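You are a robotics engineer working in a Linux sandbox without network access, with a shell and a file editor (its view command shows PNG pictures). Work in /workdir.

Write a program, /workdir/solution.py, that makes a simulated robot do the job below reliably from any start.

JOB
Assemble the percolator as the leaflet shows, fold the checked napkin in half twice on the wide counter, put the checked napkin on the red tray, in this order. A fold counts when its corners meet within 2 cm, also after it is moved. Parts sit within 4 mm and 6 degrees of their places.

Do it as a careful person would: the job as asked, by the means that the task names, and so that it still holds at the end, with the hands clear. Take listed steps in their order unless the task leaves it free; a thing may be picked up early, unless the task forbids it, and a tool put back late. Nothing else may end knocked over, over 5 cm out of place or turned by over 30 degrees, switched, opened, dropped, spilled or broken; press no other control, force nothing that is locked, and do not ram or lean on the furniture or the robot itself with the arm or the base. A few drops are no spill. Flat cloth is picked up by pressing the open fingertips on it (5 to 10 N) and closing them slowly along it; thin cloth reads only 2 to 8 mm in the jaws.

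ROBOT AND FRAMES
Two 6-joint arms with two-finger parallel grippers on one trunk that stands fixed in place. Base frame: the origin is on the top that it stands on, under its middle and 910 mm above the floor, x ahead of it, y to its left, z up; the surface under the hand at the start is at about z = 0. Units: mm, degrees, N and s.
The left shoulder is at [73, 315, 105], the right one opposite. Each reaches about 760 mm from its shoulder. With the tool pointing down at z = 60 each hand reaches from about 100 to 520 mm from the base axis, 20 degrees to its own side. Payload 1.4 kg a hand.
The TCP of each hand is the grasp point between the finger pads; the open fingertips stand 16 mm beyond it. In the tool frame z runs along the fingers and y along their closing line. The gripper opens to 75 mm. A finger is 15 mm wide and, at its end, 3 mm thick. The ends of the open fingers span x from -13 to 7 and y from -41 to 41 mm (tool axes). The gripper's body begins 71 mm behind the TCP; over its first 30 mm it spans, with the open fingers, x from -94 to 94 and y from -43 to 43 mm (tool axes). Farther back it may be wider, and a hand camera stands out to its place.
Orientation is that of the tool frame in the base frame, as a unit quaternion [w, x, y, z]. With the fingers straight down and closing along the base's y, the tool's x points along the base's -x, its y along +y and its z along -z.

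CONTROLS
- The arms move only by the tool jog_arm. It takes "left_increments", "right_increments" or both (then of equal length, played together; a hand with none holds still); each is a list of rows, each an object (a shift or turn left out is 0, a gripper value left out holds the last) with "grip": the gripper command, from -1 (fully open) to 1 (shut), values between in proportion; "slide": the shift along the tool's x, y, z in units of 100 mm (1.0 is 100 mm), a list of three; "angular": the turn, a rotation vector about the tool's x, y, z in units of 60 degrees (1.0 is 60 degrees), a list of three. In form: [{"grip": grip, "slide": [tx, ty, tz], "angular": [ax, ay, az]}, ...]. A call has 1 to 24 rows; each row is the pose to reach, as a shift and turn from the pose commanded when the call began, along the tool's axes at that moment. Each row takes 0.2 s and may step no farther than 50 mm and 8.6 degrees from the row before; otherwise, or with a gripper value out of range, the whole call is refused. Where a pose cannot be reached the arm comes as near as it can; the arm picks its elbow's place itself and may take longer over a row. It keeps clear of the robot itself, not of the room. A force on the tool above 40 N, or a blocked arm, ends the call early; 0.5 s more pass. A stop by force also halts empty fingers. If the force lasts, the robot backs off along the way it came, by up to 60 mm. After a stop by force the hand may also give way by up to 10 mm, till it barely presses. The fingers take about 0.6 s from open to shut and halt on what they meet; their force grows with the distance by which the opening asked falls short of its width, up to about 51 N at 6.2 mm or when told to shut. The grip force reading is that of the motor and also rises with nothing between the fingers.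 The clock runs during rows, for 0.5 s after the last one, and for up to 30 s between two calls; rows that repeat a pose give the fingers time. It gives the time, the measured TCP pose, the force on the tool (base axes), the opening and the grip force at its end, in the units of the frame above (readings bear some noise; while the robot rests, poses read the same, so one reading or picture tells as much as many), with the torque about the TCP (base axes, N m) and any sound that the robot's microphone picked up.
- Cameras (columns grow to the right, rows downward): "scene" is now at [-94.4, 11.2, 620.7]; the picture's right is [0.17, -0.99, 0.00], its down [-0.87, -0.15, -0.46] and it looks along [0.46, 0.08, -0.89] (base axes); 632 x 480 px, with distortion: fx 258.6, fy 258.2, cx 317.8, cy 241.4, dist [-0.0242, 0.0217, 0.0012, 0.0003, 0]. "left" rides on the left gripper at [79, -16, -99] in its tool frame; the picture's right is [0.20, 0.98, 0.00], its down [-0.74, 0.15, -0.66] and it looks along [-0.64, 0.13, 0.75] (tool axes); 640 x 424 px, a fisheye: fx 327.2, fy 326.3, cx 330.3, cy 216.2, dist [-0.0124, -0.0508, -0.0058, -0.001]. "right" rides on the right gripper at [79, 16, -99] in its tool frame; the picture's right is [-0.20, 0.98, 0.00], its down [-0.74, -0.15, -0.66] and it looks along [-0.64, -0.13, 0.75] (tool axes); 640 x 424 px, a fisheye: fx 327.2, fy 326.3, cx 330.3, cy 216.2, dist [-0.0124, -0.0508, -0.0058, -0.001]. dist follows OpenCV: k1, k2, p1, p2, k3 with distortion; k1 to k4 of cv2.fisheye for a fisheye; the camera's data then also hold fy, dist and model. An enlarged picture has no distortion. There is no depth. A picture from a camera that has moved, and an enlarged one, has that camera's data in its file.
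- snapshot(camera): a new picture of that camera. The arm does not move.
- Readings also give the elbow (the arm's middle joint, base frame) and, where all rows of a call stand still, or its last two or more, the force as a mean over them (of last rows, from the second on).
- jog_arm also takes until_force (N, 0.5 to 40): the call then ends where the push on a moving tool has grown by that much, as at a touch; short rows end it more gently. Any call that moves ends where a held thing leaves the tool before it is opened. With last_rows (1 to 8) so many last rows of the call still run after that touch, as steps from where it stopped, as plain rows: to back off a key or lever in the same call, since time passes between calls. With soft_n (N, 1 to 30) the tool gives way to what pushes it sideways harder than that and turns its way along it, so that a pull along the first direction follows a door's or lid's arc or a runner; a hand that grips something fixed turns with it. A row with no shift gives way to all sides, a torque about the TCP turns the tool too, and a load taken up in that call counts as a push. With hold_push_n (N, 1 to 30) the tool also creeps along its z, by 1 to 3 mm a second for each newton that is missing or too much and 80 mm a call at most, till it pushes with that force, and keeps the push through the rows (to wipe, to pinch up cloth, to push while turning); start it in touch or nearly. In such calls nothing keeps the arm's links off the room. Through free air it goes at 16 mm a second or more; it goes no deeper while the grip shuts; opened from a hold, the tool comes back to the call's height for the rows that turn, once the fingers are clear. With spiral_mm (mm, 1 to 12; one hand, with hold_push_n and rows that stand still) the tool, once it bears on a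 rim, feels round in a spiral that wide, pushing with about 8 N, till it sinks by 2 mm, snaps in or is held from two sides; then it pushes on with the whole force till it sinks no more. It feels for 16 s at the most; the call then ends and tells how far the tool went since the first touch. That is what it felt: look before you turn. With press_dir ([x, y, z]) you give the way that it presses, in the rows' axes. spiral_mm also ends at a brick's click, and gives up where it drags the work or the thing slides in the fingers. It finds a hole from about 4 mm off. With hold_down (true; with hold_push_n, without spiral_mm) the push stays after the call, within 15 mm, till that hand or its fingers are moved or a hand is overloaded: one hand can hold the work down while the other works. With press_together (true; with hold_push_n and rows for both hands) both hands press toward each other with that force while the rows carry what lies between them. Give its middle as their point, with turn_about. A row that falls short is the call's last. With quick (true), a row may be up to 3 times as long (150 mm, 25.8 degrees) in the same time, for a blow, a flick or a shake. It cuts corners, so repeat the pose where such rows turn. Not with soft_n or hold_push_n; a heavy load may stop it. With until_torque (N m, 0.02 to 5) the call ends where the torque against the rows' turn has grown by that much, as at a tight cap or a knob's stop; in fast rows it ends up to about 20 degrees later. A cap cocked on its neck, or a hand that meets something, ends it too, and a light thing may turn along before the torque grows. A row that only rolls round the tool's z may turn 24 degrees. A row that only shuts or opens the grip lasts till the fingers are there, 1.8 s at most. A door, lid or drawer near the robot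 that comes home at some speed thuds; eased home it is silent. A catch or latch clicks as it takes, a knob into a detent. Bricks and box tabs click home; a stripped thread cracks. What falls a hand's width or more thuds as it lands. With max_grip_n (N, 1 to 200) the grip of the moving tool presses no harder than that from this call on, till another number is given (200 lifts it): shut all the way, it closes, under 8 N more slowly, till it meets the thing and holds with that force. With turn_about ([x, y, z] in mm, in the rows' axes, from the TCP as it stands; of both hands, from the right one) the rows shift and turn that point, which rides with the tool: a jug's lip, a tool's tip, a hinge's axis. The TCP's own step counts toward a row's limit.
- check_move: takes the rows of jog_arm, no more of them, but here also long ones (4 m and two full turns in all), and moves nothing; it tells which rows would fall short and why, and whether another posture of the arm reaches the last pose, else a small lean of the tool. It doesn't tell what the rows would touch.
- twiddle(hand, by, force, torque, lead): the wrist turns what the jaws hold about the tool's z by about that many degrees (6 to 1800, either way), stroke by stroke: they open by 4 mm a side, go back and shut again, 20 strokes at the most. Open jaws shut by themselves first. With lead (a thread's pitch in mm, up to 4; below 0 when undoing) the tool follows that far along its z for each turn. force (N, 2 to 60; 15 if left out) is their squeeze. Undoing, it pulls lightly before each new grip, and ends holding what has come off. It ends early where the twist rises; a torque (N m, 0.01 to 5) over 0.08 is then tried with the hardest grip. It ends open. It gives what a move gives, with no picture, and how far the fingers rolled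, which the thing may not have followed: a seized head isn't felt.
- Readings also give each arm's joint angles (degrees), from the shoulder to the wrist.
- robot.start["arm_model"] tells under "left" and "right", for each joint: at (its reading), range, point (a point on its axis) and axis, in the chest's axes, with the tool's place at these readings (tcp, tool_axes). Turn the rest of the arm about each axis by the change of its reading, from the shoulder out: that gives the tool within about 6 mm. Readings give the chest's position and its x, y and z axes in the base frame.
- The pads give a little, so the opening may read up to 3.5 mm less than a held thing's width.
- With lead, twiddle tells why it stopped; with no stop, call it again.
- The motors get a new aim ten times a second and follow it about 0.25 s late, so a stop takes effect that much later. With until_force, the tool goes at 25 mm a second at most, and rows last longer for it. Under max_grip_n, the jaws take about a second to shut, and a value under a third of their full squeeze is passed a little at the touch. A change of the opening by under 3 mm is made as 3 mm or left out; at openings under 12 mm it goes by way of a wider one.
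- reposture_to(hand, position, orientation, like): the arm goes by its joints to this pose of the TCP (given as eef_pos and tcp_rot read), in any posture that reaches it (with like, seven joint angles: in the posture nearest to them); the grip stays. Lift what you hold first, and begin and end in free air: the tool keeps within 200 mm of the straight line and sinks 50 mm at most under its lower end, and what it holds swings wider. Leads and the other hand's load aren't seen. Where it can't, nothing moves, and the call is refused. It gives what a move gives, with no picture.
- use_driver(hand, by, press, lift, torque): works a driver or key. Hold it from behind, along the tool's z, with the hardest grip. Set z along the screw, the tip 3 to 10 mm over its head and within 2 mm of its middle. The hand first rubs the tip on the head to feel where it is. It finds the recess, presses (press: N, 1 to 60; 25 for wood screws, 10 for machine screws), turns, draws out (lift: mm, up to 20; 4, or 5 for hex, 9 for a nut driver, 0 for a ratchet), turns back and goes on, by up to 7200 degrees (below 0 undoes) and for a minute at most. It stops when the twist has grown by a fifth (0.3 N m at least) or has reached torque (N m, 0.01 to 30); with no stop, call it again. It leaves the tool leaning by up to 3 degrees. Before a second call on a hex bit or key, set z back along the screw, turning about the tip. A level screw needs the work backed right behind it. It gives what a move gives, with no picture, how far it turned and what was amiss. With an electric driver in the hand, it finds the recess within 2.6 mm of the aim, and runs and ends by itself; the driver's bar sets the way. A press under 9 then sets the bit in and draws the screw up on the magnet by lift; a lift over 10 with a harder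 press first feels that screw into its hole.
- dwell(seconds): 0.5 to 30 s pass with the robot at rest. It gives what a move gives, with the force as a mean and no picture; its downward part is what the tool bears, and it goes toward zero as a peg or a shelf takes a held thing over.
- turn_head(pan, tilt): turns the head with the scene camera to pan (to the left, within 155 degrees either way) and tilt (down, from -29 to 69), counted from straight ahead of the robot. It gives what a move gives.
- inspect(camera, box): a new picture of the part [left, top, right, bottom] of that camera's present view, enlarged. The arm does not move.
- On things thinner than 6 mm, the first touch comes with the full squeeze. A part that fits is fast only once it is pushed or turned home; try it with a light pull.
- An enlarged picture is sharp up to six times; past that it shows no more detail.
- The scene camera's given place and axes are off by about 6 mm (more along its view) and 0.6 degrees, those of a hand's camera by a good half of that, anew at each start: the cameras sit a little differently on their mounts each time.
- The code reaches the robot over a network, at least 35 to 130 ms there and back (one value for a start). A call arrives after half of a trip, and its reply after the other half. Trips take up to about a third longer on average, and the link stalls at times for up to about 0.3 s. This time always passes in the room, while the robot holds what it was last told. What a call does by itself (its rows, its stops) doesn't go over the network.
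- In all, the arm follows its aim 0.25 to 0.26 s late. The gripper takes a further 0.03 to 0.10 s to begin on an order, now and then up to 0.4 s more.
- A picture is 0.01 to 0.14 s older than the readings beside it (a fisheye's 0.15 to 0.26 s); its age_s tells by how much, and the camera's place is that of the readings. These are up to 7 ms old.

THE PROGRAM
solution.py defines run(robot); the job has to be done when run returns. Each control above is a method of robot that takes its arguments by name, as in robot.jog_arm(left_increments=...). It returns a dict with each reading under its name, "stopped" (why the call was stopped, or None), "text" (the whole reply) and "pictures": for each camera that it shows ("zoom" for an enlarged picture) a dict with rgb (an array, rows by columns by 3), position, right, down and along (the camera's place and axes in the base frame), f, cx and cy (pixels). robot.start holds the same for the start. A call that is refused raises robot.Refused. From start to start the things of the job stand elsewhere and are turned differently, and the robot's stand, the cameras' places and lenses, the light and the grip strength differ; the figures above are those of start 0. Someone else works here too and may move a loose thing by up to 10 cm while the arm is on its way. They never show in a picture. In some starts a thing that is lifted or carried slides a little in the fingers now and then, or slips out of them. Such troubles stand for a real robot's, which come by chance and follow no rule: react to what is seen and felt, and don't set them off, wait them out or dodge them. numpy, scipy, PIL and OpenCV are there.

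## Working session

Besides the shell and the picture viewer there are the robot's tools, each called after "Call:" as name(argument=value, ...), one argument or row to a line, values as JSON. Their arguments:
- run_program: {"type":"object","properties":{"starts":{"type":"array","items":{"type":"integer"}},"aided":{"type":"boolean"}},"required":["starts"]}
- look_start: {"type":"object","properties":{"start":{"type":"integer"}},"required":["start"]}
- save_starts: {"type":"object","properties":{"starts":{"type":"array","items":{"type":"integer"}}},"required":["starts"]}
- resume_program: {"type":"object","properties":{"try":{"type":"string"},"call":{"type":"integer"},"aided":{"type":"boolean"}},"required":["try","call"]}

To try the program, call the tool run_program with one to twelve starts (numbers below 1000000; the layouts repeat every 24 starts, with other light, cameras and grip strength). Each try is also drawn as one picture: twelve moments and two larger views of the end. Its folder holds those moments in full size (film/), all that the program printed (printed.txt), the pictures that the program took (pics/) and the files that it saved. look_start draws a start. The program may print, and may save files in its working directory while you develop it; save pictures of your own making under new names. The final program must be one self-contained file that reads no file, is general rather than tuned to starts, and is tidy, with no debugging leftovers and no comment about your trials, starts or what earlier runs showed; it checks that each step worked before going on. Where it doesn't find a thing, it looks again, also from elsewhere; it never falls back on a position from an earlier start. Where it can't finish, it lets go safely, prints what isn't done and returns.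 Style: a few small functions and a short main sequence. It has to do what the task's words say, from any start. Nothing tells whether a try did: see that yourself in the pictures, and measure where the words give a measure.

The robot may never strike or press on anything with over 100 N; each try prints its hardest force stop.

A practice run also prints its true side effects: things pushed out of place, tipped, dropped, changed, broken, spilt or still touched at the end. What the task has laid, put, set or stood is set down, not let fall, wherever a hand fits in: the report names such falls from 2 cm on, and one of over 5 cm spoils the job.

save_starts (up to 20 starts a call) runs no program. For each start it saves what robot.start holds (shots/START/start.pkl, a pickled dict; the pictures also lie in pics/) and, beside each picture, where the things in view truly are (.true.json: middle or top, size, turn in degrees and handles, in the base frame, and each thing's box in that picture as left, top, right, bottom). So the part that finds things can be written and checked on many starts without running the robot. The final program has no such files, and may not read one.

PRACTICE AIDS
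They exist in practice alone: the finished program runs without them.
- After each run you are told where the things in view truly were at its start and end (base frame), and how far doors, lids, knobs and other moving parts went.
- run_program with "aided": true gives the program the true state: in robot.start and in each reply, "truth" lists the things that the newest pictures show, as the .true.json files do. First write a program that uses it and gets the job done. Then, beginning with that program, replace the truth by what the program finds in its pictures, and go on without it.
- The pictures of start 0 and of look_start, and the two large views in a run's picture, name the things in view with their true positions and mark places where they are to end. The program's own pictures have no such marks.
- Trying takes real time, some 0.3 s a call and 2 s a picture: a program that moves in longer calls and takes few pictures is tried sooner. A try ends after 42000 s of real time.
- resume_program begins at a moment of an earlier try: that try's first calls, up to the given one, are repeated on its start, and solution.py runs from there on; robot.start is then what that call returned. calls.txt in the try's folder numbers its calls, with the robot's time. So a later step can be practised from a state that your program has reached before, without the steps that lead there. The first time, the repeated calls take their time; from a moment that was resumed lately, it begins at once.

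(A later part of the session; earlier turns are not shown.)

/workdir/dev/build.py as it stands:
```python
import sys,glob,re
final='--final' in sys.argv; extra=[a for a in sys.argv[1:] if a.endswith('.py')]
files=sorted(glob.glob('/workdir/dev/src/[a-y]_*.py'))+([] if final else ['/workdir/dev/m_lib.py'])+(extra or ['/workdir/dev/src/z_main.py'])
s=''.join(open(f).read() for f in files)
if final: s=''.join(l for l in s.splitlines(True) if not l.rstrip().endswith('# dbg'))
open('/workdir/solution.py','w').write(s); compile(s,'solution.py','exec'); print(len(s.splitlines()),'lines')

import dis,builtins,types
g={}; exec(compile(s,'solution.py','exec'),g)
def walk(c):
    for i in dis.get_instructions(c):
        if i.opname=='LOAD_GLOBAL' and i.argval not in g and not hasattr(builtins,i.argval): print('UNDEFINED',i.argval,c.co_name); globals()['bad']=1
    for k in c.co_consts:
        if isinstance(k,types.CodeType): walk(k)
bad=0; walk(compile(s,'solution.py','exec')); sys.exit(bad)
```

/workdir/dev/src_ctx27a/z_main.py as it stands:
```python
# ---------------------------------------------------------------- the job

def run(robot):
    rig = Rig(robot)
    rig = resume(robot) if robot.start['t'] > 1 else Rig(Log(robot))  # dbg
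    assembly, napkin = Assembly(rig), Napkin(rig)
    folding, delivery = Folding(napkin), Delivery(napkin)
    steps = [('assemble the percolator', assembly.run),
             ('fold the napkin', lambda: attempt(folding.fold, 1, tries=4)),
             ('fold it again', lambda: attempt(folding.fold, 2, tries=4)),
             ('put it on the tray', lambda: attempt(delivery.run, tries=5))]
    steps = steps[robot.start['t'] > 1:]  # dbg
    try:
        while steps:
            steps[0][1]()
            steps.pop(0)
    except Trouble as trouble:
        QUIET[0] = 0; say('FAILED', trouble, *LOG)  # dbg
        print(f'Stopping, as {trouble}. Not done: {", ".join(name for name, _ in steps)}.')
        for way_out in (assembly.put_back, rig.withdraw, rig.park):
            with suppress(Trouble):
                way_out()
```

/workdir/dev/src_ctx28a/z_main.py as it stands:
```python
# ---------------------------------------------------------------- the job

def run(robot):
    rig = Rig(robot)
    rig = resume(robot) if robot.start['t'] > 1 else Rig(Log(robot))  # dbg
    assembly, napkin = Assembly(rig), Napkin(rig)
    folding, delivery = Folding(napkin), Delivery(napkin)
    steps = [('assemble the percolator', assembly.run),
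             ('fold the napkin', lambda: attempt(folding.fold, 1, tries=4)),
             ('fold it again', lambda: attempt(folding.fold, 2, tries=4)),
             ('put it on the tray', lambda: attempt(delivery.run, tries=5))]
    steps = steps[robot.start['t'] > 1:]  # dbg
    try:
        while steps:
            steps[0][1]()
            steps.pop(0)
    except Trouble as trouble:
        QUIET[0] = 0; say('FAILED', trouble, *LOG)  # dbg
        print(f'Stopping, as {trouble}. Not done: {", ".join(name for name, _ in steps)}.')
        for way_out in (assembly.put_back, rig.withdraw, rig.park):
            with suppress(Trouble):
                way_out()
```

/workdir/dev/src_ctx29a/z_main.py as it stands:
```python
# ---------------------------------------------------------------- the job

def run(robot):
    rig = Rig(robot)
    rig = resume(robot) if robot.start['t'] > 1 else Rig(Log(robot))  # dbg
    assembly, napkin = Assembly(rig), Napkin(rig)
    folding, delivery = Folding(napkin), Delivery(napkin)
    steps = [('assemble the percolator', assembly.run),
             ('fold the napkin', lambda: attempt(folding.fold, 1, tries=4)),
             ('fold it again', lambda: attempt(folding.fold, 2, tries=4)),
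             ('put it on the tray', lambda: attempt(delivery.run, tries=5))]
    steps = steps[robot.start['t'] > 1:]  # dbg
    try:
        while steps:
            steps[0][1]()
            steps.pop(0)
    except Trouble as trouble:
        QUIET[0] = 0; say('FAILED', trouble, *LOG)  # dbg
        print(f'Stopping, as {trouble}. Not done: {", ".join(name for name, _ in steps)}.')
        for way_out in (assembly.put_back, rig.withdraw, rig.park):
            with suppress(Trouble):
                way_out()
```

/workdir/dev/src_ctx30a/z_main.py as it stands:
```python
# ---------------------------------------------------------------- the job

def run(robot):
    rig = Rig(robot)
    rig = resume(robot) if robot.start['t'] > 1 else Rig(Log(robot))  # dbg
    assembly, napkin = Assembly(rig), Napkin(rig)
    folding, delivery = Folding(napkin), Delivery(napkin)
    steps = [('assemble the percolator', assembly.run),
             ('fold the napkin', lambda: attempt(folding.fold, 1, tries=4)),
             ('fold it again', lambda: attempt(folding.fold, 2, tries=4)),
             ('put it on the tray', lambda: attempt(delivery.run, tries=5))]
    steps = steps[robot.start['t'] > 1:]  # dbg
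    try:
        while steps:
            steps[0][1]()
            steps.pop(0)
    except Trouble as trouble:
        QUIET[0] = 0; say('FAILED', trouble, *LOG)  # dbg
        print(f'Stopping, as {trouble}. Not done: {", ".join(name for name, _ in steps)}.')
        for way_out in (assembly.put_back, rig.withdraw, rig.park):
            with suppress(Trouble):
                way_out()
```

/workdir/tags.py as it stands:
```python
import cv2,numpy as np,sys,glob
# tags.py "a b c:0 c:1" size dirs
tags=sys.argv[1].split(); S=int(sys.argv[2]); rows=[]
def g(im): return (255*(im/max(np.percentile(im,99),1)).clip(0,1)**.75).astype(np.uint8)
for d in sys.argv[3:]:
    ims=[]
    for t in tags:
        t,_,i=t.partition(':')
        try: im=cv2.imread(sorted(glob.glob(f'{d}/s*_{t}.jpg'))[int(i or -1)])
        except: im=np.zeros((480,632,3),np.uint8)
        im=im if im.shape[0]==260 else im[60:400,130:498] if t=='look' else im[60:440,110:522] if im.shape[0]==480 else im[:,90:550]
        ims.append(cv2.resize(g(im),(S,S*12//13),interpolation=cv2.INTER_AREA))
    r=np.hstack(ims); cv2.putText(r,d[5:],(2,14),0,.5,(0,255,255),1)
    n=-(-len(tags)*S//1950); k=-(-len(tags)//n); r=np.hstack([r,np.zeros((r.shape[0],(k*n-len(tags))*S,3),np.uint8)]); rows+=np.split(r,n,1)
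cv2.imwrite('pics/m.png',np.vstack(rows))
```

Call:
resume_program(
  try="177_start184",
  call=190,
  aided=true,
)

```text
start 184: the program ran to its end; ended at 325 s after 47 calls; force stops 0; side effects: none; picture: runs/179_start184/film.png
truly, at the start (base frame, mm): percolator middle [419.0, 35.0, 58.0], turned -173.0 degrees; pump stem middle [414.0, 209.0, 56.0], turned -82.0 degrees; coil spring middle [350.0, 265.0, 12.0], turned -82.0 degrees; coffee strainer middle [403.0, 335.0, 22.0], turned -82.0 degrees; spreader disc middle [272.0, 317.0, 10.0], turned -82.0 degrees; percolator lid middle [296.0, 195.0, 24.0], turned -82.0 degrees; checked napkin middle [323.0, -234.0, 0.0], its own corners [[143.0, -59.0, 1.0], [152.0, -402.0, 1.0], [494.0, -401.0, 1.0], [485.0, -58.0, 1.0]], 100% lying open; wide counter top [350.0, -30.0, 0.0], turned -90.0 degrees; red tray top [346.0, 261.0, 4.0], turned -82.0 degrees; red tray middle [346.0, 261.0, 6.0], turned -82.0 degrees; microwave door middle [431.0, -593.0, 144.0], turned to 0.0 degrees (shut 0.0, open 100.0); percolator leaflet middle [646.0, 113.0, 133.0], turned -83.0 degrees; microwave time dial middle [186.0, -568.0, 149.0], turned to 0.0 degrees (shut 0.0, open 330.0); microwave stop button middle [208.0, -577.0, 47.0], slid to -0.0 (shut 0.0, open 2.0); splint basket middle [580.0, 580.0, 43.0], turned -180.0 degrees; microwave start button middle [164.0, -577.0, 47.0], slid to -0.0 (shut 0.0, open 2.0)
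truly, at the end (base frame, mm): percolator middle [419.0, 35.0, 58.0], turned -173.0 degrees; pump stem middle [414.0, 209.0, 56.0], turned -82.0 degrees; coil spring middle [350.0, 265.0, 12.0], turned -82.0 degrees; coffee strainer middle [403.0, 335.0, 22.0], turned -82.0 degrees; spreader disc middle [272.0, 317.0, 10.0], turned -82.0 degrees; percolator lid middle [296.0, 195.0, 24.0], turned -82.0 degrees; checked napkin middle [342.0, -273.0, 4.0], its own corners [[270.0, -347.0, 7.0], [256.0, -348.0, 1.0], [253.0, -345.0, 1.0], [257.0, -346.0, 2.0]], 28% lying open; wide counter top [350.0, -30.0, 0.0], turned -90.0 degrees; red tray top [346.0, 261.0, 4.0], turned -82.0 degrees; microwave time dial middle [186.0, -568.0, 149.0], turned to 0.0 degrees (shut 0.0, open 330.0); microwave door middle [431.0, -593.0, 144.0], turned to 0.0 degrees (shut 0.0, open 100.0); red tray middle [346.0, 261.0, 6.0], turned -82.0 degrees; microwave stop button middle [208.0, -577.0, 47.0], slid to -0.0 (shut 0.0, open 2.0)
truly, parts that move: microwave door turns from 0 (shut) to 100 (open) degrees: 0 at the start, 0 to 0 on the way, 0 at the end; microwave time dial turns from 0 (shut) to 330 (open) degrees: 0 at the start, 0 to 0 on the way, 0 at the end; microwave stop button slides from 0 (shut) to 2 (open) mm: -0 at the start, -0 to -0 on the way, -0 at the end; microwave start button slides from 0 (shut) to 2 (open) mm: -0 at the start, -0 to -0 on the way, -0 at the end; microwave turntable turns from 0 (shut) to 90 (open) degrees: 0 at the start, 0 to 0 on the way, 0 at the end; toaster cancel button slides from 0 (shut) to 2 (open) mm: -0 at the start, -0 to -0 on the way, -0 at the end; back bar stool seat turns from -90 (shut) to 90 (open) degrees: 0 at the start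, 0 to 0 on the way, 0 at the end; toaster browning dial turns from 0 (shut) to 250 (open) degrees: 100 at the start, 100 to 100 on the way, 100 at the end
```

```bash
cd /workdir && cat runs/178_start182/out.txt runs/179_start184/out.txt | cut -c1-220; python3 tags.py "R:0 R:1 R:2 d:0 z" 260 runs/178_start182 runs/179_start184
```

```text
resumed with stored state
span 98 114 116+0.5 117+0.7
lay +1@276:232,29 +0@275:160,18 +0@259:37,12=1,8 -1@270:148,22 -1@253:32,10=-3,6 -1@270:141,21 -1@254:31,9=-3,7
down [[190,-4,22],[189,-4,20],[212,-17,0],[218,-10,0]] [185 -2 14] # 49
p [-28,7,22] [-29,7,20] [-6,-7] N [0,0]
p [-13,1,3] [-13,2,11] [-6,-6] N [0,-1]
look [ 348. -273.] -12 [170. 162.] gaps 10 13 8 8 15 17 [[5,2],[-1,-5],[-8,0],[4,3]] z 24 # 58
resumed with stored state
span 103+0.8 130 131+0.6 133+2.1
lay +3@267:246,39 +1@265:162,28 +1@244:44,11=10,11 +2@264:140,27 +2@250:31,12=1,7
down [[196,-23,20],[200,-26,29],[219,-37,0],[222,-35,0]] [191 -23 15] # 37
p [-27,11,20] [-23,8,29] [-3,-2] N [0,0]
p [-17,-2,6] [-4,-1,1] [-3,-3] N [1,1]
look [ 340. -273.] -6 [173. 168.] gaps 15 18 14 4 2 4 [[11,1],[-3,-2],[-6,1],[-2,0]] z 24 # 46
```

View /workdir/pics/m.png

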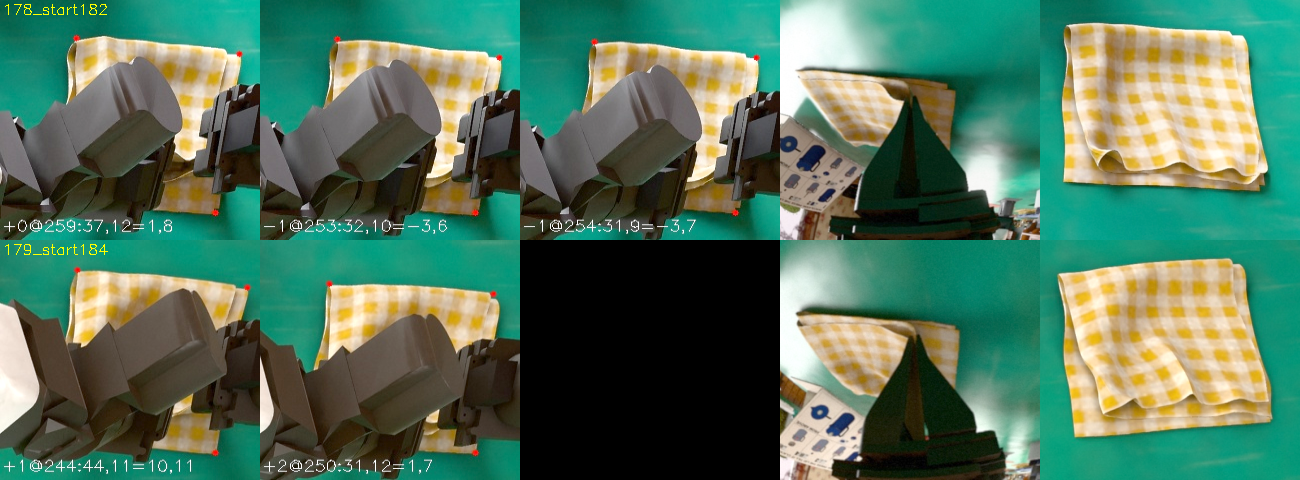

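```bash
cd /workdir && python3 dev/build.py
```

```text
1859 lines
```

Call:
run_program(
  starts=[264,265,266,267,268,269,270,271,272,273,274,275],
  aided=true,
)

```text
start 264: the program ran to its end; ended at 652 s after 517 calls; force stops 0; side effects: none; picture: runs/180_start264/film.png
truly, at the start (base frame, mm): percolator middle [365.0, 108.0, 58.0], turned 176.0 degrees; pump stem middle [224.0, 380.0, 56.0], turned 122.0 degrees; coil spring middle [305.0, 354.0, 12.0], turned 122.0 degrees; coffee strainer middle [285.0, 269.0, 22.0], turned 122.0 degrees; spreader disc middle [397.0, 338.0, 10.0], turned 122.0 degrees; percolator lid middle [326.0, 440.0, 24.0], turned 122.0 degrees; checked napkin middle [422.0, -206.0, 0.0], its own corners [[238.0, -36.0, 1.0], [255.0, -379.0, 1.0], [597.0, -368.0, 1.0], [579.0, -26.0, 1.0]], 100% lying open; wide counter top [400.0, 70.0, 0.0], turned -90.0 degrees; red tray top [307.0, 360.0, 4.0], turned 122.0 degrees; red tray middle [307.0, 360.0, 6.0], turned 122.0 degrees; microwave door middle [481.0, -493.0, 144.0], turned to 0.0 degrees (shut 0.0, open 100.0); microwave time dial middle [236.0, -468.0, 149.0], turned to 0.0 degrees (shut 0.0, open 330.0); microwave stop button middle [258.0, -477.0, 47.0], slid to -0.0 (shut 0.0, open 2.0); microwave start button middle [214.0, -477.0, 47.0], slid to -0.0 (shut 0.0, open 2.0); orange t-shirt middle [195.0, 794.0, 2.0], its own corners (two of the hem, then the upper outer ends) [[362.0, 1025.0, 2.0], [29.0, 1025.0, 2.0], [-57.0, 679.0, 3.0], [447.0, 679.0, 3.0]], the middle of its top edge [195.0, 591.0, 2.0], 100% lying open; microwave turntable middle [472.0, -663.0, 49.0], turned to 0.0 degrees (shut 0.0, open 90.0)
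truly, at the end (base frame, mm): percolator middle [365.0, 108.0, 58.0], turned 176.0 degrees; percolator lid middle [356.0, 108.0, 129.0], turned 62.0 degrees; checked napkin middle [306.0, 358.0, 9.0], its own corners [[261.0, 257.0, 8.0], [253.0, 260.0, 5.0], [248.0, 260.0, 5.0], [248.0, 258.0, 10.0]], 26% lying open; wide counter top [400.0, 70.0, 0.0], turned -90.0 degrees; red tray top [307.0, 360.0, 4.0], turned 122.0 degrees; microwave time dial middle [236.0, -468.0, 149.0], turned to 0.0 degrees (shut 0.0, open 330.0); microwave door middle [481.0, -493.0, 144.0], turned to 0.0 degrees (shut 0.0, open 100.0); red tray middle [307.0, 360.0, 6.0], turned 122.0 degrees; microwave stop button middle [258.0, -477.0, 47.0], slid to -0.0 (shut 0.0, open 2.0); microwave start button middle [214.0, -477.0, 47.0], slid to -0.0 (shut 0.0, open 2.0); glass dish middle [425.0, -678.0, 296.0], turned 180.0 degrees
truly, parts that move: microwave door turns from 0 (shut) to 100 (open) degrees: 0 at the start, 0 to 0 on the way, 0 at the end; microwave time dial turns from 0 (shut) to 330 (open) degrees: 0 at the start, 0 to 0 on the way, 0 at the end; microwave stop button slides from 0 (shut) to 2 (open) mm: -0 at the start, -0 to -0 on the way, -0 at the end; microwave start button slides from 0 (shut) to 2 (open) mm: -0 at the start, -0 to -0 on the way, -0 at the end; microwave turntable turns from 0 (shut) to 90 (open) degrees: 0 at the start, 0 to 0 on the way, 0 at the end; toaster cancel button slides from 0 (shut) to 2 (open) mm: -0 at the start, -0 to -0 on the way, -0 at the end; toaster browning dial turns from 0 (shut) to 250 (open) degrees: 100 at the start, 100 to 100 on the way, 100 at the end; toaster lever slides from 0 (shut) to 76 (open) mm: -0 at the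 start, -0 to -0 on the way, -0 at the end

start 265: the program ran to its end; ended at 699 s after 538 calls; force stops 0; side effects: none; picture: runs/180_start265/film.png
truly, at the start (base frame, mm): percolator middle [271.0, 50.0, 58.0], turned -2.0 degrees; pump stem middle [380.0, 369.0, 56.0], turned 3.0 degrees; coil spring middle [319.0, 310.0, 12.0], turned 3.0 degrees; coffee strainer middle [254.0, 368.0, 22.0], turned 3.0 degrees; spreader disc middle [261.0, 237.0, 10.0], turned 3.0 degrees; percolator lid middle [385.0, 251.0, 24.0], turned 3.0 degrees; checked napkin middle [390.0, -229.0, 0.0], its own corners [[187.0, -82.0, 1.0], [245.0, -421.0, 1.0], [583.0, -370.0, 1.0], [525.0, -31.0, 1.0]], 100% lying open; wide counter top [400.0, 20.0, 0.0], turned -90.0 degrees; red tray top [324.0, 306.0, 4.0], turned 3.0 degrees; red tray middle [324.0, 306.0, 6.0], turned 3.0 degrees; microwave door middle [481.0, -543.0, 144.0], turned to 0.0 degrees (shut 0.0, open 100.0); microwave time dial middle [236.0, -518.0, 149.0], turned to 0.0 degrees (shut 0.0, open 330.0); microwave stop button middle [258.0, -527.0, 47.0], slid to -0.0 (shut 0.0, open 2.0); microwave start button middle [214.0, -527.0, 47.0], slid to -0.0 (shut 0.0, open 2.0); percolator leaflet middle [699.0, 154.0, 133.0], turned -96.0 degrees; splint basket middle [630.0, 630.0, 43.0], turned -180.0 degrees
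truly, at the end (base frame, mm): percolator middle [271.0, 51.0, 58.0], turned -3.0 degrees; percolator lid middle [281.0, 51.0, 129.0], turned -37.0 degrees; checked napkin middle [326.0, 288.0, 9.0], its own corners [[416.0, 231.0, 7.0], [412.0, 220.0, 5.0], [413.0, 217.0, 6.0], [418.0, 218.0, 7.0]], 25% lying open; wide counter top [400.0, 20.0, 0.0], turned -90.0 degrees; red tray top [324.0, 306.0, 4.0], turned 3.0 degrees; microwave time dial middle [236.0, -518.0, 149.0], turned to 0.0 degrees (shut 0.0, open 330.0); red tray middle [324.0, 306.0, 6.0], turned 3.0 degrees; microwave door middle [481.0, -543.0, 144.0], turned to 0.0 degrees (shut 0.0, open 100.0); microwave stop button middle [258.0, -527.0, 47.0], slid to -0.0 (shut 0.0, open 2.0); microwave start button middle [214.0, -527.0, 47.0], slid to -0.0 (shut 0.0, open 2.0)
truly, parts that move: microwave door turns from 0 (shut) to 100 (open) degrees: 0 at the start, 0 to 0 on the way, 0 at the end; microwave time dial turns from 0 (shut) to 330 (open) degrees: 0 at the start, 0 to 0 on the way, 0 at the end; microwave stop button slides from 0 (shut) to 2 (open) mm: -0 at the start, -0 to -0 on the way, -0 at the end; microwave start button slides from 0 (shut) to 2 (open) mm: -0 at the start, -0 to -0 on the way, -0 at the end; microwave turntable turns from 0 (shut) to 90 (open) degrees: 0 at the start, 0 to 0 on the way, 0 at the end; toaster cancel button slides from 0 (shut) to 2 (open) mm: -0 at the start, -0 to -0 on the way, -0 at the end; toaster browning dial turns from 0 (shut) to 250 (open) degrees: 100 at the start, 100 to 100 on the way, 100 at the end; toaster lever slides from 0 (shut) to 76 (open) mm: -0 at the start, -0 to -0 on the way, -0 at the end

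start 266: the program ran to its end; ended at 801 s after 609 calls; force stops 0; side effects: none; picture: runs/180_start266/film.png
truly, at the start (base frame, mm): percolator middle [431.0, 58.0, 58.0], turned 157.0 degrees; pump stem middle [255.0, 235.0, 56.0], turned 179.0 degrees; coil spring middle [320.0, 289.0, 12.0], turned 179.0 degrees; coffee strainer middle [381.0, 226.0, 22.0], turned 179.0 degrees; spreader disc middle [383.0, 358.0, 10.0], turned 179.0 degrees; percolator lid middle [259.0, 353.0, 24.0], turned 179.0 degrees; checked napkin middle [412.0, -269.0, 0.0], its own corners [[240.0, -87.0, 1.0], [234.0, -430.0, 1.0], [575.0, -442.0, 1.0], [582.0, -100.0, 1.0]], 100% lying open; wide counter top [400.0, 20.0, 0.0], turned -90.0 degrees; red tray top [316.0, 294.0, 4.0], turned 179.0 degrees; red tray middle [316.0, 294.0, 6.0], turned 179.0 degrees; microwave door middle [481.0, -543.0, 144.0], turned to 0.0 degrees (shut 0.0, open 100.0); microwave time dial middle [236.0, -518.0, 149.0], turned to 0.0 degrees (shut 0.0, open 330.0); microwave stop button middle [258.0, -527.0, 47.0], slid to -0.0 (shut 0.0, open 2.0); microwave start button middle [214.0, -527.0, 47.0], slid to -0.0 (shut 0.0, open 2.0); percolator leaflet middle [741.0, 104.0, 133.0], turned -89.0 degrees; splint basket middle [630.0, 630.0, 43.0], turned -180.0 degrees
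truly, at the end (base frame, mm): percolator middle [433.0, 58.0, 58.0], turned 157.0 degrees; percolator lid middle [424.0, 61.0, 129.0], turned 100.0 degrees; checked napkin middle [312.0, 295.0, 10.0], its own corners [[287.0, 193.0, 20.0], [276.0, 206.0, 5.0], [274.0, 196.0, 5.0], [259.0, 205.0, 21.0]], 27% lying open; wide counter top [400.0, 20.0, 0.0], turned -90.0 degrees; red tray top [316.0, 294.0, 4.0], turned 179.0 degrees; microwave time dial middle [236.0, -518.0, 149.0], turned to 0.0 degrees (shut 0.0, open 330.0); microwave door middle [481.0, -543.0, 144.0], turned to 0.0 degrees (shut 0.0, open 100.0); red tray middle [316.0, 294.0, 6.0], turned 179.0 degrees; microwave stop button middle [258.0, -527.0, 47.0], slid to -0.0 (shut 0.0, open 2.0); microwave start button middle [214.0, -527.0, 47.0], slid to -0.0 (shut 0.0, open 2.0); glass dish middle [425.0, -728.0, 296.0], turned 180.0 degrees
truly, parts that move: microwave door turns from 0 (shut) to 100 (open) degrees: 0 at the start, 0 to 0 on the way, 0 at the end; microwave time dial turns from 0 (shut) to 330 (open) degrees: 0 at the start, 0 to 0 on the way, 0 at the end; microwave stop button slides from 0 (shut) to 2 (open) mm: -0 at the start, -0 to -0 on the way, -0 at the end; microwave start button slides from 0 (shut) to 2 (open) mm: -0 at the start, -0 to -0 on the way, -0 at the end; microwave turntable turns from 0 (shut) to 90 (open) degrees: 0 at the start, 0 to 0 on the way, 0 at the end; toaster cancel button slides from 0 (shut) to 2 (open) mm: -0 at the start, -0 to -0 on the way, -0 at the end; toaster lever slides from 0 (shut) to 76 (open) mm: -0 at the start, -0 to -0 on the way, -0 at the end; back bar stool seat turns from -90 (shut) to 90 (open) degrees: 0 at the start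, 0 to 0 on the way, 0 at the end

start 267: the program ran to its end; ended at 683 s after 564 calls; force stops 0; side effects: none; picture: runs/180_start267/film.png
truly, at the start (base frame, mm): percolator middle [441.0, 120.0, 58.0], turned -131.0 degrees; pump stem middle [281.0, 349.0, 56.0], turned -178.0 degrees; coil spring middle [343.0, 408.0, 12.0], turned -178.0 degrees; coffee strainer middle [407.0, 349.0, 22.0], turned -178.0 degrees; spreader disc middle [402.0, 480.0, 10.0], turned -178.0 degrees; percolator lid middle [278.0, 467.0, 24.0], turned -178.0 degrees; checked napkin middle [392.0, -166.0, 0.0], its own corners [[164.0, -63.0, 1.0], [288.0, -384.0, 1.0], [609.0, -266.0, 1.0], [486.0, 54.0, 1.0]], 100% lying open; wide counter top [400.0, 70.0, 0.0], turned -90.0 degrees; red tray top [339.0, 412.0, 4.0], turned -178.0 degrees; red tray middle [339.0, 412.0, 6.0], turned -178.0 degrees; microwave door middle [481.0, -493.0, 144.0], turned to 0.0 degrees (shut 0.0, open 100.0); microwave time dial middle [236.0, -468.0, 149.0], turned to 0.0 degrees (shut 0.0, open 330.0); microwave stop button middle [258.0, -477.0, 47.0], slid to -0.0 (shut 0.0, open 2.0); microwave start button middle [214.0, -477.0, 47.0], slid to -0.0 (shut 0.0, open 2.0); orange t-shirt middle [195.0, 794.0, 2.0], its own corners (two of the hem, then the upper outer ends) [[362.0, 1025.0, 2.0], [29.0, 1025.0, 2.0], [-57.0, 679.0, 3.0], [447.0, 679.0, 3.0]], the middle of its top edge [195.0, 591.0, 2.0], 100% lying open; microwave turntable middle [472.0, -663.0, 49.0], turned to 0.0 degrees (shut 0.0, open 90.0)
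truly, at the end (base frame, mm): percolator middle [441.0, 120.0, 58.0], turned -131.0 degrees; percolator lid middle [435.0, 112.0, 129.0], turned 111.0 degrees; checked napkin middle [320.0, 396.0, 7.0], its own corners [[252.0, 309.0, 7.0], [249.0, 308.0, 5.0], [239.0, 316.0, 5.0], [240.0, 314.0, 6.0]], 27% lying open; wide counter top [400.0, 70.0, 0.0], turned -90.0 degrees; red tray top [339.0, 411.0, 4.0], turned -178.0 degrees; microwave time dial middle [236.0, -468.0, 149.0], turned to 0.0 degrees (shut 0.0, open 330.0); microwave door middle [481.0, -493.0, 144.0], turned to 0.0 degrees (shut 0.0, open 100.0); microwave stop button middle [258.0, -477.0, 47.0], slid to -0.0 (shut 0.0, open 2.0); microwave start button middle [214.0, -477.0, 47.0], slid to -0.0 (shut 0.0, open 2.0); red tray middle [339.0, 411.0, 6.0], turned -178.0 degrees; glass dish middle [425.0, -678.0, 296.0], turned 180.0 degrees
truly, parts that move: microwave door turns from 0 (shut) to 100 (open) degrees: 0 at the start, 0 to 0 on the way, 0 at the end; microwave time dial turns from 0 (shut) to 330 (open) degrees: 0 at the start, 0 to 0 on the way, 0 at the end; microwave stop button slides from 0 (shut) to 2 (open) mm: -0 at the start, -0 to -0 on the way, -0 at the end; microwave start button slides from 0 (shut) to 2 (open) mm: -0 at the start, -0 to -0 on the way, -0 at the end; microwave turntable turns from 0 (shut) to 90 (open) degrees: 0 at the start, 0 to 0 on the way, 0 at the end; toaster cancel button slides from 0 (shut) to 2 (open) mm: -0 at the start, -0 to -0 on the way, -0 at the end; toaster browning dial turns from 0 (shut) to 250 (open) degrees: 100 at the start, 100 to 100 on the way, 100 at the end
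Trying again: stopped in row 8 (left hand): the held thing left the tool; the commanded pose is now the measured one
Trying again: stopped in row 6 (left hand): the held thing left the tool; the commanded pose is now the measured one

start 268: the program ran to its end; ended at 651 s after 553 calls; force stops 0; side effects: none; picture: runs/180_start268/film.png
truly, at the start (base frame, mm): percolator middle [410.0, 139.0, 58.0], turned -155.0 degrees; pump stem middle [406.0, 322.0, 56.0], turned -88.0 degrees; coil spring middle [348.0, 385.0, 12.0], turned -88.0 degrees; coffee strainer middle [408.0, 449.0, 22.0], turned -88.0 degrees; spreader disc middle [276.0, 445.0, 10.0], turned -88.0 degrees; percolator lid middle [288.0, 321.0, 24.0], turned -88.0 degrees; checked napkin middle [375.0, -202.0, 0.0], its own corners [[186.0, -38.0, 1.0], [214.0, -380.0, 1.0], [555.0, -359.0, 1.0], [527.0, -17.0, 1.0]], 100% lying open; wide counter top [400.0, 20.0, 0.0], turned -90.0 degrees; red tray top [344.0, 381.0, 4.0], turned -88.0 degrees; red tray middle [344.0, 381.0, 6.0], turned -88.0 degrees; microwave door middle [481.0, -543.0, 144.0], turned to 0.0 degrees (shut 0.0, open 100.0); orange t-shirt middle [195.0, 744.0, 2.0], its own corners (two of the hem, then the upper outer ends) [[362.0, 975.0, 2.0], [29.0, 975.0, 2.0], [-57.0, 629.0, 3.0], [447.0, 629.0, 3.0]], the middle of its top edge [195.0, 541.0, 2.0], 100% lying open; microwave time dial middle [236.0, -518.0, 149.0], turned to 0.0 degrees (shut 0.0, open 330.0); microwave stop button middle [258.0, -527.0, 47.0], slid to -0.0 (shut 0.0, open 2.0); microwave start button middle [214.0, -527.0, 47.0], slid to -0.0 (shut 0.0, open 2.0); microwave turntable middle [472.0, -713.0, 49.0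], turned to 0.0 degrees (shut 0.0, open 90.0)
truly, at the end (base frame, mm): percolator middle [410.0, 139.0, 58.0], turned -155.0 degrees; percolator lid middle [402.0, 135.0, 129.0], turned -119.0 degrees; checked napkin middle [352.0, 388.0, 10.0], its own corners [[301.0, 289.0, 14.0], [289.0, 295.0, 5.0], [283.0, 298.0, 5.0], [296.0, 304.0, 15.0]], 26% lying open; wide counter top [400.0, 20.0, 0.0], turned -90.0 degrees; red tray top [344.0, 381.0, 4.0], turned -88.0 degrees; microwave time dial middle [236.0, -518.0, 149.0], turned to 0.0 degrees (shut 0.0, open 330.0); microwave door middle [481.0, -543.0, 144.0], turned to 0.0 degrees (shut 0.0, open 100.0); red tray middle [344.0, 381.0, 6.0], turned -88.0 degrees; microwave stop button middle [258.0, -527.0, 47.0], slid to -0.0 (shut 0.0, open 2.0); microwave start button middle [214.0, -527.0, 47.0], slid to -0.0 (shut 0.0, open 2.0); glass dish middle [425.0, -728.0, 296.0], turned 180.0 degrees
truly, parts that move: microwave door turns from 0 (shut) to 100 (open) degrees: 0 at the start, 0 to 0 on the way, 0 at the end; microwave time dial turns from 0 (shut) to 330 (open) degrees: 0 at the start, 0 to 0 on the way, 0 at the end; microwave stop button slides from 0 (shut) to 2 (open) mm: -0 at the start, -0 to -0 on the way, -0 at the end; microwave start button slides from 0 (shut) to 2 (open) mm: -0 at the start, -0 to -0 on the way, -0 at the end; microwave turntable turns from 0 (shut) to 90 (open) degrees: 0 at the start, 0 to 0 on the way, 0 at the end; toaster cancel button slides from 0 (shut) to 2 (open) mm: -0 at the start, -0 to -0 on the way, -0 at the end; toaster browning dial turns from 0 (shut) to 250 (open) degrees: 100 at the start, 100 to 100 on the way, 100 at the end

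start 269: the program ran to its end; ended at 717 s after 604 calls; force stops 0; side effects: none; picture: runs/180_start269/film.png
truly, at the start (base frame, mm): percolator middle [386.0, 98.0, 58.0], turned -168.0 degrees; pump stem middle [278.0, 461.0, 56.0], turned 86.0 degrees; coil spring middle [329.0, 393.0, 12.0], turned 86.0 degrees; coffee strainer middle [263.0, 336.0, 22.0], turned 86.0 degrees; spreader disc middle [394.0, 326.0, 10.0], turned 86.0 degrees; percolator lid middle [395.0, 450.0, 24.0], turned 86.0 degrees; checked napkin middle [353.0, -197.0, 0.0], its own corners [[136.0, -73.0, 1.0], [228.0, -403.0, 1.0], [560.0, -318.0, 1.0], [468.0, 12.0, 1.0]], 100% lying open; wide counter top [400.0, 70.0, 0.0], turned -90.0 degrees; red tray top [333.0, 397.0, 4.0], turned 86.0 degrees; red tray middle [333.0, 397.0, 6.0], turned 86.0 degrees; microwave door middle [481.0, -493.0, 144.0], turned to 0.0 degrees (shut 0.0, open 100.0); microwave time dial middle [236.0, -468.0, 149.0], turned to 0.0 degrees (shut 0.0, open 330.0); microwave stop button middle [258.0, -477.0, 47.0], slid to -0.0 (shut 0.0, open 2.0); orange t-shirt middle [195.0, 794.0, 2.0], its own corners (two of the hem, then the upper outer ends) [[362.0, 1025.0, 2.0], [29.0, 1025.0, 2.0], [-57.0, 679.0, 3.0], [447.0, 679.0, 3.0]], the middle of its top edge [195.0, 591.0, 2.0], 100% lying open; microwave start button middle [214.0, -477.0, 47.0], slid to -0.0 (shut 0.0, open 2.0); microwave turntable middle [472.0, -663.0, 49.0], turned to 0.0 degrees (shut 0.0, open 90.0)
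truly, at the end (base frame, mm): percolator middle [386.0, 96.0, 58.0], turned -168.0 degrees; percolator lid middle [377.0, 94.0, 129.0], turned 28.0 degrees; checked napkin middle [315.0, 382.0, 7.0], its own corners [[234.0, 312.0, 6.0], [225.0, 317.0, 5.0], [221.0, 327.0, 5.0], [231.0, 314.0, 15.0]], 28% lying open; red tray top [333.0, 397.0, 4.0], turned 86.0 degrees; microwave time dial middle [236.0, -468.0, 149.0], turned to 0.0 degrees (shut 0.0, open 330.0); microwave door middle [481.0, -493.0, 144.0], turned to 0.0 degrees (shut 0.0, open 100.0); microwave stop button middle [258.0, -477.0, 47.0], slid to -0.0 (shut 0.0, open 2.0); red tray middle [333.0, 397.0, 6.0], turned 86.0 degrees; microwave start button middle [214.0, -477.0, 47.0], slid to -0.0 (shut 0.0, open 2.0); glass dish middle [425.0, -678.0, 296.0], turned 180.0 degrees
truly, parts that move: microwave door turns from 0 (shut) to 100 (open) degrees: 0 at the start, 0 to 0 on the way, 0 at the end; microwave time dial turns from 0 (shut) to 330 (open) degrees: 0 at the start, 0 to 0 on the way, 0 at the end; microwave stop button slides from 0 (shut) to 2 (open) mm: -0 at the start, -0 to -0 on the way, -0 at the end; microwave start button slides from 0 (shut) to 2 (open) mm: -0 at the start, -0 to -0 on the way, -0 at the end; microwave turntable turns from 0 (shut) to 90 (open) degrees: 0 at the start, 0 to 0 on the way, 0 at the end; toaster cancel button slides from 0 (shut) to 2 (open) mm: -0 at the start, -0 to -0 on the way, -0 at the end; toaster browning dial turns from 0 (shut) to 250 (open) degrees: 100 at the start, 100 to 100 on the way, 100 at the end

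start 270: the program ran to its end; ended at 757 s after 641 calls; force stops 0; side effects: none; picture: runs/180_start270/film.png
truly, at the start (base frame, mm): percolator middle [397.0, 113.0, 58.0], turned 34.0 degrees; pump stem middle [277.0, 458.0, 56.0], turned 101.0 degrees; coil spring middle [344.0, 405.0, 12.0], turned 101.0 degrees; coffee strainer middle [295.0, 333.0, 22.0], turned 101.0 degrees; spreader disc middle [425.0, 357.0, 10.0], turned 101.0 degrees; percolator lid middle [393.0, 478.0, 24.0], turned 101.0 degrees; checked napkin middle [400.0, -146.0, 0.0], its own corners [[220.0, 28.0, 1.0], [229.0, -316.0, 1.0], [571.0, -312.0, 1.0], [562.0, 31.0, 1.0]], 100% lying open; wide counter top [400.0, 70.0, 0.0], turned -90.0 degrees; red tray top [347.0, 410.0, 4.0], turned 101.0 degrees; red tray middle [347.0, 410.0, 6.0], turned 101.0 degrees; microwave door middle [481.0, -493.0, 144.0], turned to 0.0 degrees (shut 0.0, open 100.0); microwave time dial middle [236.0, -468.0, 149.0], turned to 0.0 degrees (shut 0.0, open 330.0); microwave stop button middle [258.0, -477.0, 47.0], slid to -0.0 (shut 0.0, open 2.0); microwave start button middle [214.0, -477.0, 47.0], slid to -0.0 (shut 0.0, open 2.0); orange t-shirt middle [195.0, 794.0, 2.0], its own corners (two of the hem, then the upper outer ends) [[362.0, 1025.0, 2.0], [29.0, 1025.0, 2.0], [-57.0, 679.0, 3.0], [447.0, 679.0, 3.0]], the middle of its top edge [195.0, 591.0, 2.0], 100% lying open; microwave turntable middle [472.0, -663.0, 49.0], turned to 0.0 degrees (shut 0.0, open 90.0)
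truly, at the end (base frame, mm): percolator middle [397.0, 116.0, 58.0], turned 32.0 degrees; percolator lid middle [405.0, 121.0, 129.0], turned 46.0 degrees; checked napkin middle [335.0, 385.0, 7.0], its own corners [[286.0, 283.0, 13.0], [273.0, 292.0, 5.0], [267.0, 297.0, 6.0], [282.0, 298.0, 19.0]], 27% lying open; wide counter top [400.0, 70.0, 0.0], turned -90.0 degrees; red tray top [347.0, 410.0, 4.0], turned 101.0 degrees; microwave time dial middle [236.0, -468.0, 149.0], turned to 0.0 degrees (shut 0.0, open 330.0); microwave door middle [481.0, -493.0, 144.0], turned to 0.0 degrees (shut 0.0, open 100.0); microwave stop button middle [258.0, -477.0, 47.0], slid to -0.0 (shut 0.0, open 2.0); microwave start button middle [214.0, -477.0, 47.0], slid to -0.0 (shut 0.0, open 2.0); red tray middle [347.0, 410.0, 6.0], turned 101.0 degrees; glass dish middle [425.0, -678.0, 296.0], turned 180.0 degrees; percolator leaflet middle [627.0, 272.0, 133.0], turned -90.0 degrees
truly, parts that move: microwave door turns from 0 (shut) to 100 (open) degrees: 0 at the start, 0 to 0 on the way, 0 at the end; microwave time dial turns from 0 (shut) to 330 (open) degrees: 0 at the start, 0 to 0 on the way, 0 at the end; microwave stop button slides from 0 (shut) to 2 (open) mm: -0 at the start, -0 to -0 on the way, -0 at the end; microwave start button slides from 0 (shut) to 2 (open) mm: -0 at the start, -0 to -0 on the way, -0 at the end; microwave turntable turns from 0 (shut) to 90 (open) degrees: 0 at the start, 0 to 0 on the way, 0 at the end; toaster cancel button slides from 0 (shut) to 2 (open) mm: -0 at the start, -0 to -0 on the way, -0 at the end; toaster browning dial turns from 0 (shut) to 250 (open) degrees: 100 at the start, 100 to 100 on the way, 100 at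 the end; toaster lever slides from 0 (shut) to 76 (open) mm: -0 at the start, -0 to -0 on the way, -0 at the end

start 271: the program ran to its end; ended at 656 s after 547 calls; force stops 0; side effects: none; picture: runs/180_start271/film.png
truly, at the start (base frame, mm): percolator middle [326.0, 106.0, 58.0], turned -173.0 degrees; pump stem middle [414.0, 278.0, 56.0], turned -81.0 degrees; coil spring middle [348.0, 333.0, 12.0], turned -81.0 degrees; coffee strainer middle [400.0, 404.0, 22.0], turned -81.0 degrees; spreader disc middle [270.0, 384.0, 10.0], turned -81.0 degrees; percolator lid middle [297.0, 262.0, 24.0], turned -81.0 degrees; checked napkin middle [375.0, -177.0, 0.0], its own corners [[173.0, -30.0, 1.0], [229.0, -368.0, 1.0], [568.0, -318.0, 1.0], [511.0, 20.0, 1.0]], 100% lying open; wide counter top [400.0, 70.0, 0.0], turned -90.0 degrees; red tray top [345.0, 328.0, 4.0], turned -81.0 degrees; red tray middle [345.0, 328.0, 6.0], turned -81.0 degrees; microwave door middle [481.0, -493.0, 144.0], turned to 0.0 degrees (shut 0.0, open 100.0); microwave time dial middle [236.0, -468.0, 149.0], turned to 0.0 degrees (shut 0.0, open 330.0); microwave stop button middle [258.0, -477.0, 47.0], slid to -0.0 (shut 0.0, open 2.0); percolator leaflet middle [659.0, 262.0, 133.0], turned -88.0 degrees; microwave start button middle [214.0, -477.0, 47.0], slid to -0.0 (shut 0.0, open 2.0); microwave turntable middle [472.0, -663.0, 49.0], turned to 0.0 degrees (shut 0.0, open 90.0)
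truly, at the end (base frame, mm): percolator middle [327.0, 102.0, 58.0], turned -179.0 degrees; percolator lid middle [317.0, 102.0, 129.0], turned -112.0 degrees; checked napkin middle [345.0, 327.0, 8.0], its own corners [[385.0, 226.0, 6.0], [370.0, 222.0, 5.0], [362.0, 219.0, 7.0], [376.0, 217.0, 9.0]], 27% lying open; red tray top [345.0, 328.0, 4.0], turned -81.0 degrees; microwave time dial middle [236.0, -468.0, 149.0], turned to 0.0 degrees (shut 0.0, open 330.0); microwave door middle [481.0, -493.0, 144.0], turned to 0.0 degrees (shut 0.0, open 100.0); red tray middle [345.0, 328.0, 6.0], turned -81.0 degrees; microwave stop button middle [258.0, -477.0, 47.0], slid to -0.0 (shut 0.0, open 2.0); microwave start button middle [214.0, -477.0, 47.0], slid to -0.0 (shut 0.0, open 2.0); glass dish middle [425.0, -678.0, 296.0], turned 180.0 degrees; percolator leaflet middle [659.0, 262.0, 133.0], turned -88.0 degrees
truly, parts that move: microwave door turns from 0 (shut) to 100 (open) degrees: 0 at the start, 0 to 0 on the way, 0 at the end; microwave time dial turns from 0 (shut) to 330 (open) degrees: 0 at the start, 0 to 0 on the way, 0 at the end; microwave stop button slides from 0 (shut) to 2 (open) mm: -0 at the start, -0 to -0 on the way, -0 at the end; microwave start button slides from 0 (shut) to 2 (open) mm: -0 at the start, -0 to -0 on the way, -0 at the end; microwave turntable turns from 0 (shut) to 90 (open) degrees: 0 at the start, 0 to 0 on the way, 0 at the end; toaster cancel button slides from 0 (shut) to 2 (open) mm: -0 at the start, -0 to -0 on the way, -0 at the end; toaster browning dial turns from 0 (shut) to 250 (open) degrees: 100 at the start, 100 to 100 on the way, 100 at the end
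Trying again: the strainer is not where it was seen
Trying again: there is no room for the hand

start 272: the program ran to its end; ended at 641 s after 505 calls; force stops 0; side effects: none; picture: runs/180_start272/film.png
truly, at the start (base frame, mm): percolator middle [333.0, 38.0, 58.0], turned 175.0 degrees; pump stem middle [242.0, 242.0, 56.0], turned 173.0 degrees; coil spring middle [312.0, 290.0, 12.0], turned 173.0 degrees; coffee strainer middle [366.0, 221.0, 22.0], turned 173.0 degrees; spreader disc middle [382.0, 352.0, 10.0], turned 173.0 degrees; percolator lid middle [258.0, 359.0, 24.0], turned 173.0 degrees; checked napkin middle [330.0, -194.0, 0.0], its own corners [[121.0, -56.0, 1.0], [193.0, -391.0, 1.0], [529.0, -326.0, 1.0], [457.0, 9.0, 1.0]], 100% lying open; wide counter top [350.0, 20.0, 0.0], turned -90.0 degrees; red tray top [309.0, 294.0, 4.0], turned 173.0 degrees; red tray middle [309.0, 294.0, 6.0], turned 173.0 degrees; microwave door middle [431.0, -543.0, 144.0], turned to 0.0 degrees (shut 0.0, open 100.0); microwave stop button middle [208.0, -527.0, 47.0], slid to -0.0 (shut 0.0, open 2.0); microwave time dial middle [186.0, -518.0, 149.0], turned to 0.0 degrees (shut 0.0, open 330.0); percolator leaflet middle [671.0, 124.0, 133.0], turned -88.0 degrees; microwave start button middle [164.0, -527.0, 47.0], slid to -0.0 (shut 0.0, open 2.0); splint basket middle [580.0, 630.0, 43.0], turned -180.0 degrees
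truly, at the end (base frame, mm): percolator middle [333.0, 39.0, 58.0], turned 173.0 degrees; percolator lid middle [324.0, 40.0, 129.0], turned 80.0 degrees; checked napkin middle [297.0, 281.0, 9.0], its own corners [[384.0, 217.0, 10.0], [386.0, 212.0, 5.0], [385.0, 207.0, 6.0], [383.0, 208.0, 7.0]], 27% lying open; wide counter top [350.0, 20.0, 0.0], turned -90.0 degrees; red tray top [308.0, 294.0, 4.0], turned 173.0 degrees; microwave time dial middle [186.0, -518.0, 149.0], turned to 0.0 degrees (shut 0.0, open 330.0); microwave door middle [431.0, -543.0, 144.0], turned to 0.0 degrees (shut 0.0, open 100.0); red tray middle [308.0, 294.0, 6.0], turned 173.0 degrees; microwave stop button middle [208.0, -527.0, 47.0], slid to -0.0 (shut 0.0, open 2.0); glass dish middle [375.0, -728.0, 296.0], turned 180.0 degrees; microwave start button middle [164.0, -527.0, 47.0], slid to -0.0 (shut 0.0, open 2.0)
truly, parts that move: microwave door turns from 0 (shut) to 100 (open) degrees: 0 at the start, 0 to 0 on the way, 0 at the end; microwave stop button slides from 0 (shut) to 2 (open) mm: -0 at the start, -0 to -0 on the way, -0 at the end; microwave time dial turns from 0 (shut) to 330 (open) degrees: 0 at the start, 0 to 0 on the way, 0 at the end; microwave start button slides from 0 (shut) to 2 (open) mm: -0 at the start, -0 to -0 on the way, -0 at the end; toaster cancel button slides from 0 (shut) to 2 (open) mm: -0 at the start, -0 to -0 on the way, -0 at the end; microwave turntable turns from 0 (shut) to 90 (open) degrees: 0 at the start, 0 to 0 on the way, 0 at the end; toaster browning dial turns from 0 (shut) to 250 (open) degrees: 100 at the start, 100 to 100 on the way, 100 at the end; back bar stool seat turns from -90 (shut) to 90 (open) degrees: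 0 at the start, 0 to 0 on the way, 0 at the end

start 273: the program ran to its end; ended at 701 s after 543 calls; force stops 0; side effects: none; picture: runs/180_start273/film.png
truly, at the start (base frame, mm): percolator middle [412.0, 113.0, 58.0], turned 174.0 degrees; pump stem middle [229.0, 399.0, 56.0], turned 104.0 degrees; coil spring middle [299.0, 351.0, 12.0], turned 104.0 degrees; coffee strainer middle [253.0, 276.0, 22.0], turned 104.0 degrees; spreader disc middle [381.0, 307.0, 10.0], turned 104.0 degrees; percolator lid middle [344.0, 426.0, 24.0], turned 104.0 degrees; checked napkin middle [390.0, -178.0, 0.0], its own corners [[193.0, -23.0, 1.0], [237.0, -364.0, 1.0], [577.0, -326.0, 1.0], [533.0, 14.0, 1.0]], 100% lying open; wide counter top [400.0, 70.0, 0.0], turned -90.0 degrees; red tray top [301.0, 355.0, 4.0], turned 104.0 degrees; microwave door middle [481.0, -493.0, 144.0], turned to 0.0 degrees (shut 0.0, open 100.0); red tray middle [301.0, 355.0, 6.0], turned 104.0 degrees; microwave time dial middle [236.0, -468.0, 149.0], turned to 0.0 degrees (shut 0.0, open 330.0); microwave stop button middle [258.0, -477.0, 47.0], slid to -0.0 (shut 0.0, open 2.0); microwave start button middle [214.0, -477.0, 47.0], slid to -0.0 (shut 0.0, open 2.0); orange t-shirt middle [195.0, 794.0, 2.0], its own corners (two of the hem, then the upper outer ends) [[362.0, 1025.0, 2.0], [29.0, 1025.0, 2.0], [-57.0, 679.0, 3.0], [447.0, 679.0, 3.0]], the middle of its top edge [195.0, 591.0, 2.0], 100% lying open; microwave turntable middle [472.0, -663.0, 49.0], turned to 0.0 degrees (shut 0.0, open 90.0)
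truly, at the end (base frame, mm): percolator middle [412.0, 113.0, 58.0], turned 174.0 degrees; percolator lid middle [402.0, 114.0, 129.0], turned 51.0 degrees; checked napkin middle [301.0, 349.0, 10.0], its own corners [[270.0, 242.0, 13.0], [255.0, 248.0, 5.0], [248.0, 251.0, 6.0], [263.0, 245.0, 16.0]], 27% lying open; wide counter top [400.0, 70.0, 0.0], turned -90.0 degrees; red tray top [301.0, 355.0, 4.0], turned 104.0 degrees; microwave time dial middle [236.0, -468.0, 149.0], turned to 0.0 degrees (shut 0.0, open 330.0); microwave door middle [481.0, -493.0, 144.0], turned to 0.0 degrees (shut 0.0, open 100.0); microwave stop button middle [258.0, -477.0, 47.0], slid to -0.0 (shut 0.0, open 2.0); red tray middle [301.0, 355.0, 6.0], turned 104.0 degrees; microwave start button middle [214.0, -477.0, 47.0], slid to -0.0 (shut 0.0, open 2.0); glass dish middle [425.0, -678.0, 296.0], turned 180.0 degrees
truly, parts that move: microwave door turns from 0 (shut) to 100 (open) degrees: 0 at the start, 0 to 0 on the way, 0 at the end; microwave time dial turns from 0 (shut) to 330 (open) degrees: 0 at the start, 0 to 0 on the way, 0 at the end; microwave stop button slides from 0 (shut) to 2 (open) mm: -0 at the start, -0 to -0 on the way, -0 at the end; microwave start button slides from 0 (shut) to 2 (open) mm: -0 at the start, -0 to -0 on the way, -0 at the end; microwave turntable turns from 0 (shut) to 90 (open) degrees: 0 at the start, 0 to 0 on the way, 0 at the end; toaster cancel button slides from 0 (shut) to 2 (open) mm: -0 at the start, -0 to -0 on the way, -0 at the end; toaster browning dial turns from 0 (shut) to 250 (open) degrees: 100 at the start, 100 to 100 on the way, 100 at the end; toaster lever slides from 0 (shut) to 76 (open) mm: -0 at the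 start, -0 to -0 on the way, -0 at the end

start 274: the program ran to its end; ended at 636 s after 537 calls; force stops 0; side effects: none; picture: runs/180_start274/film.png
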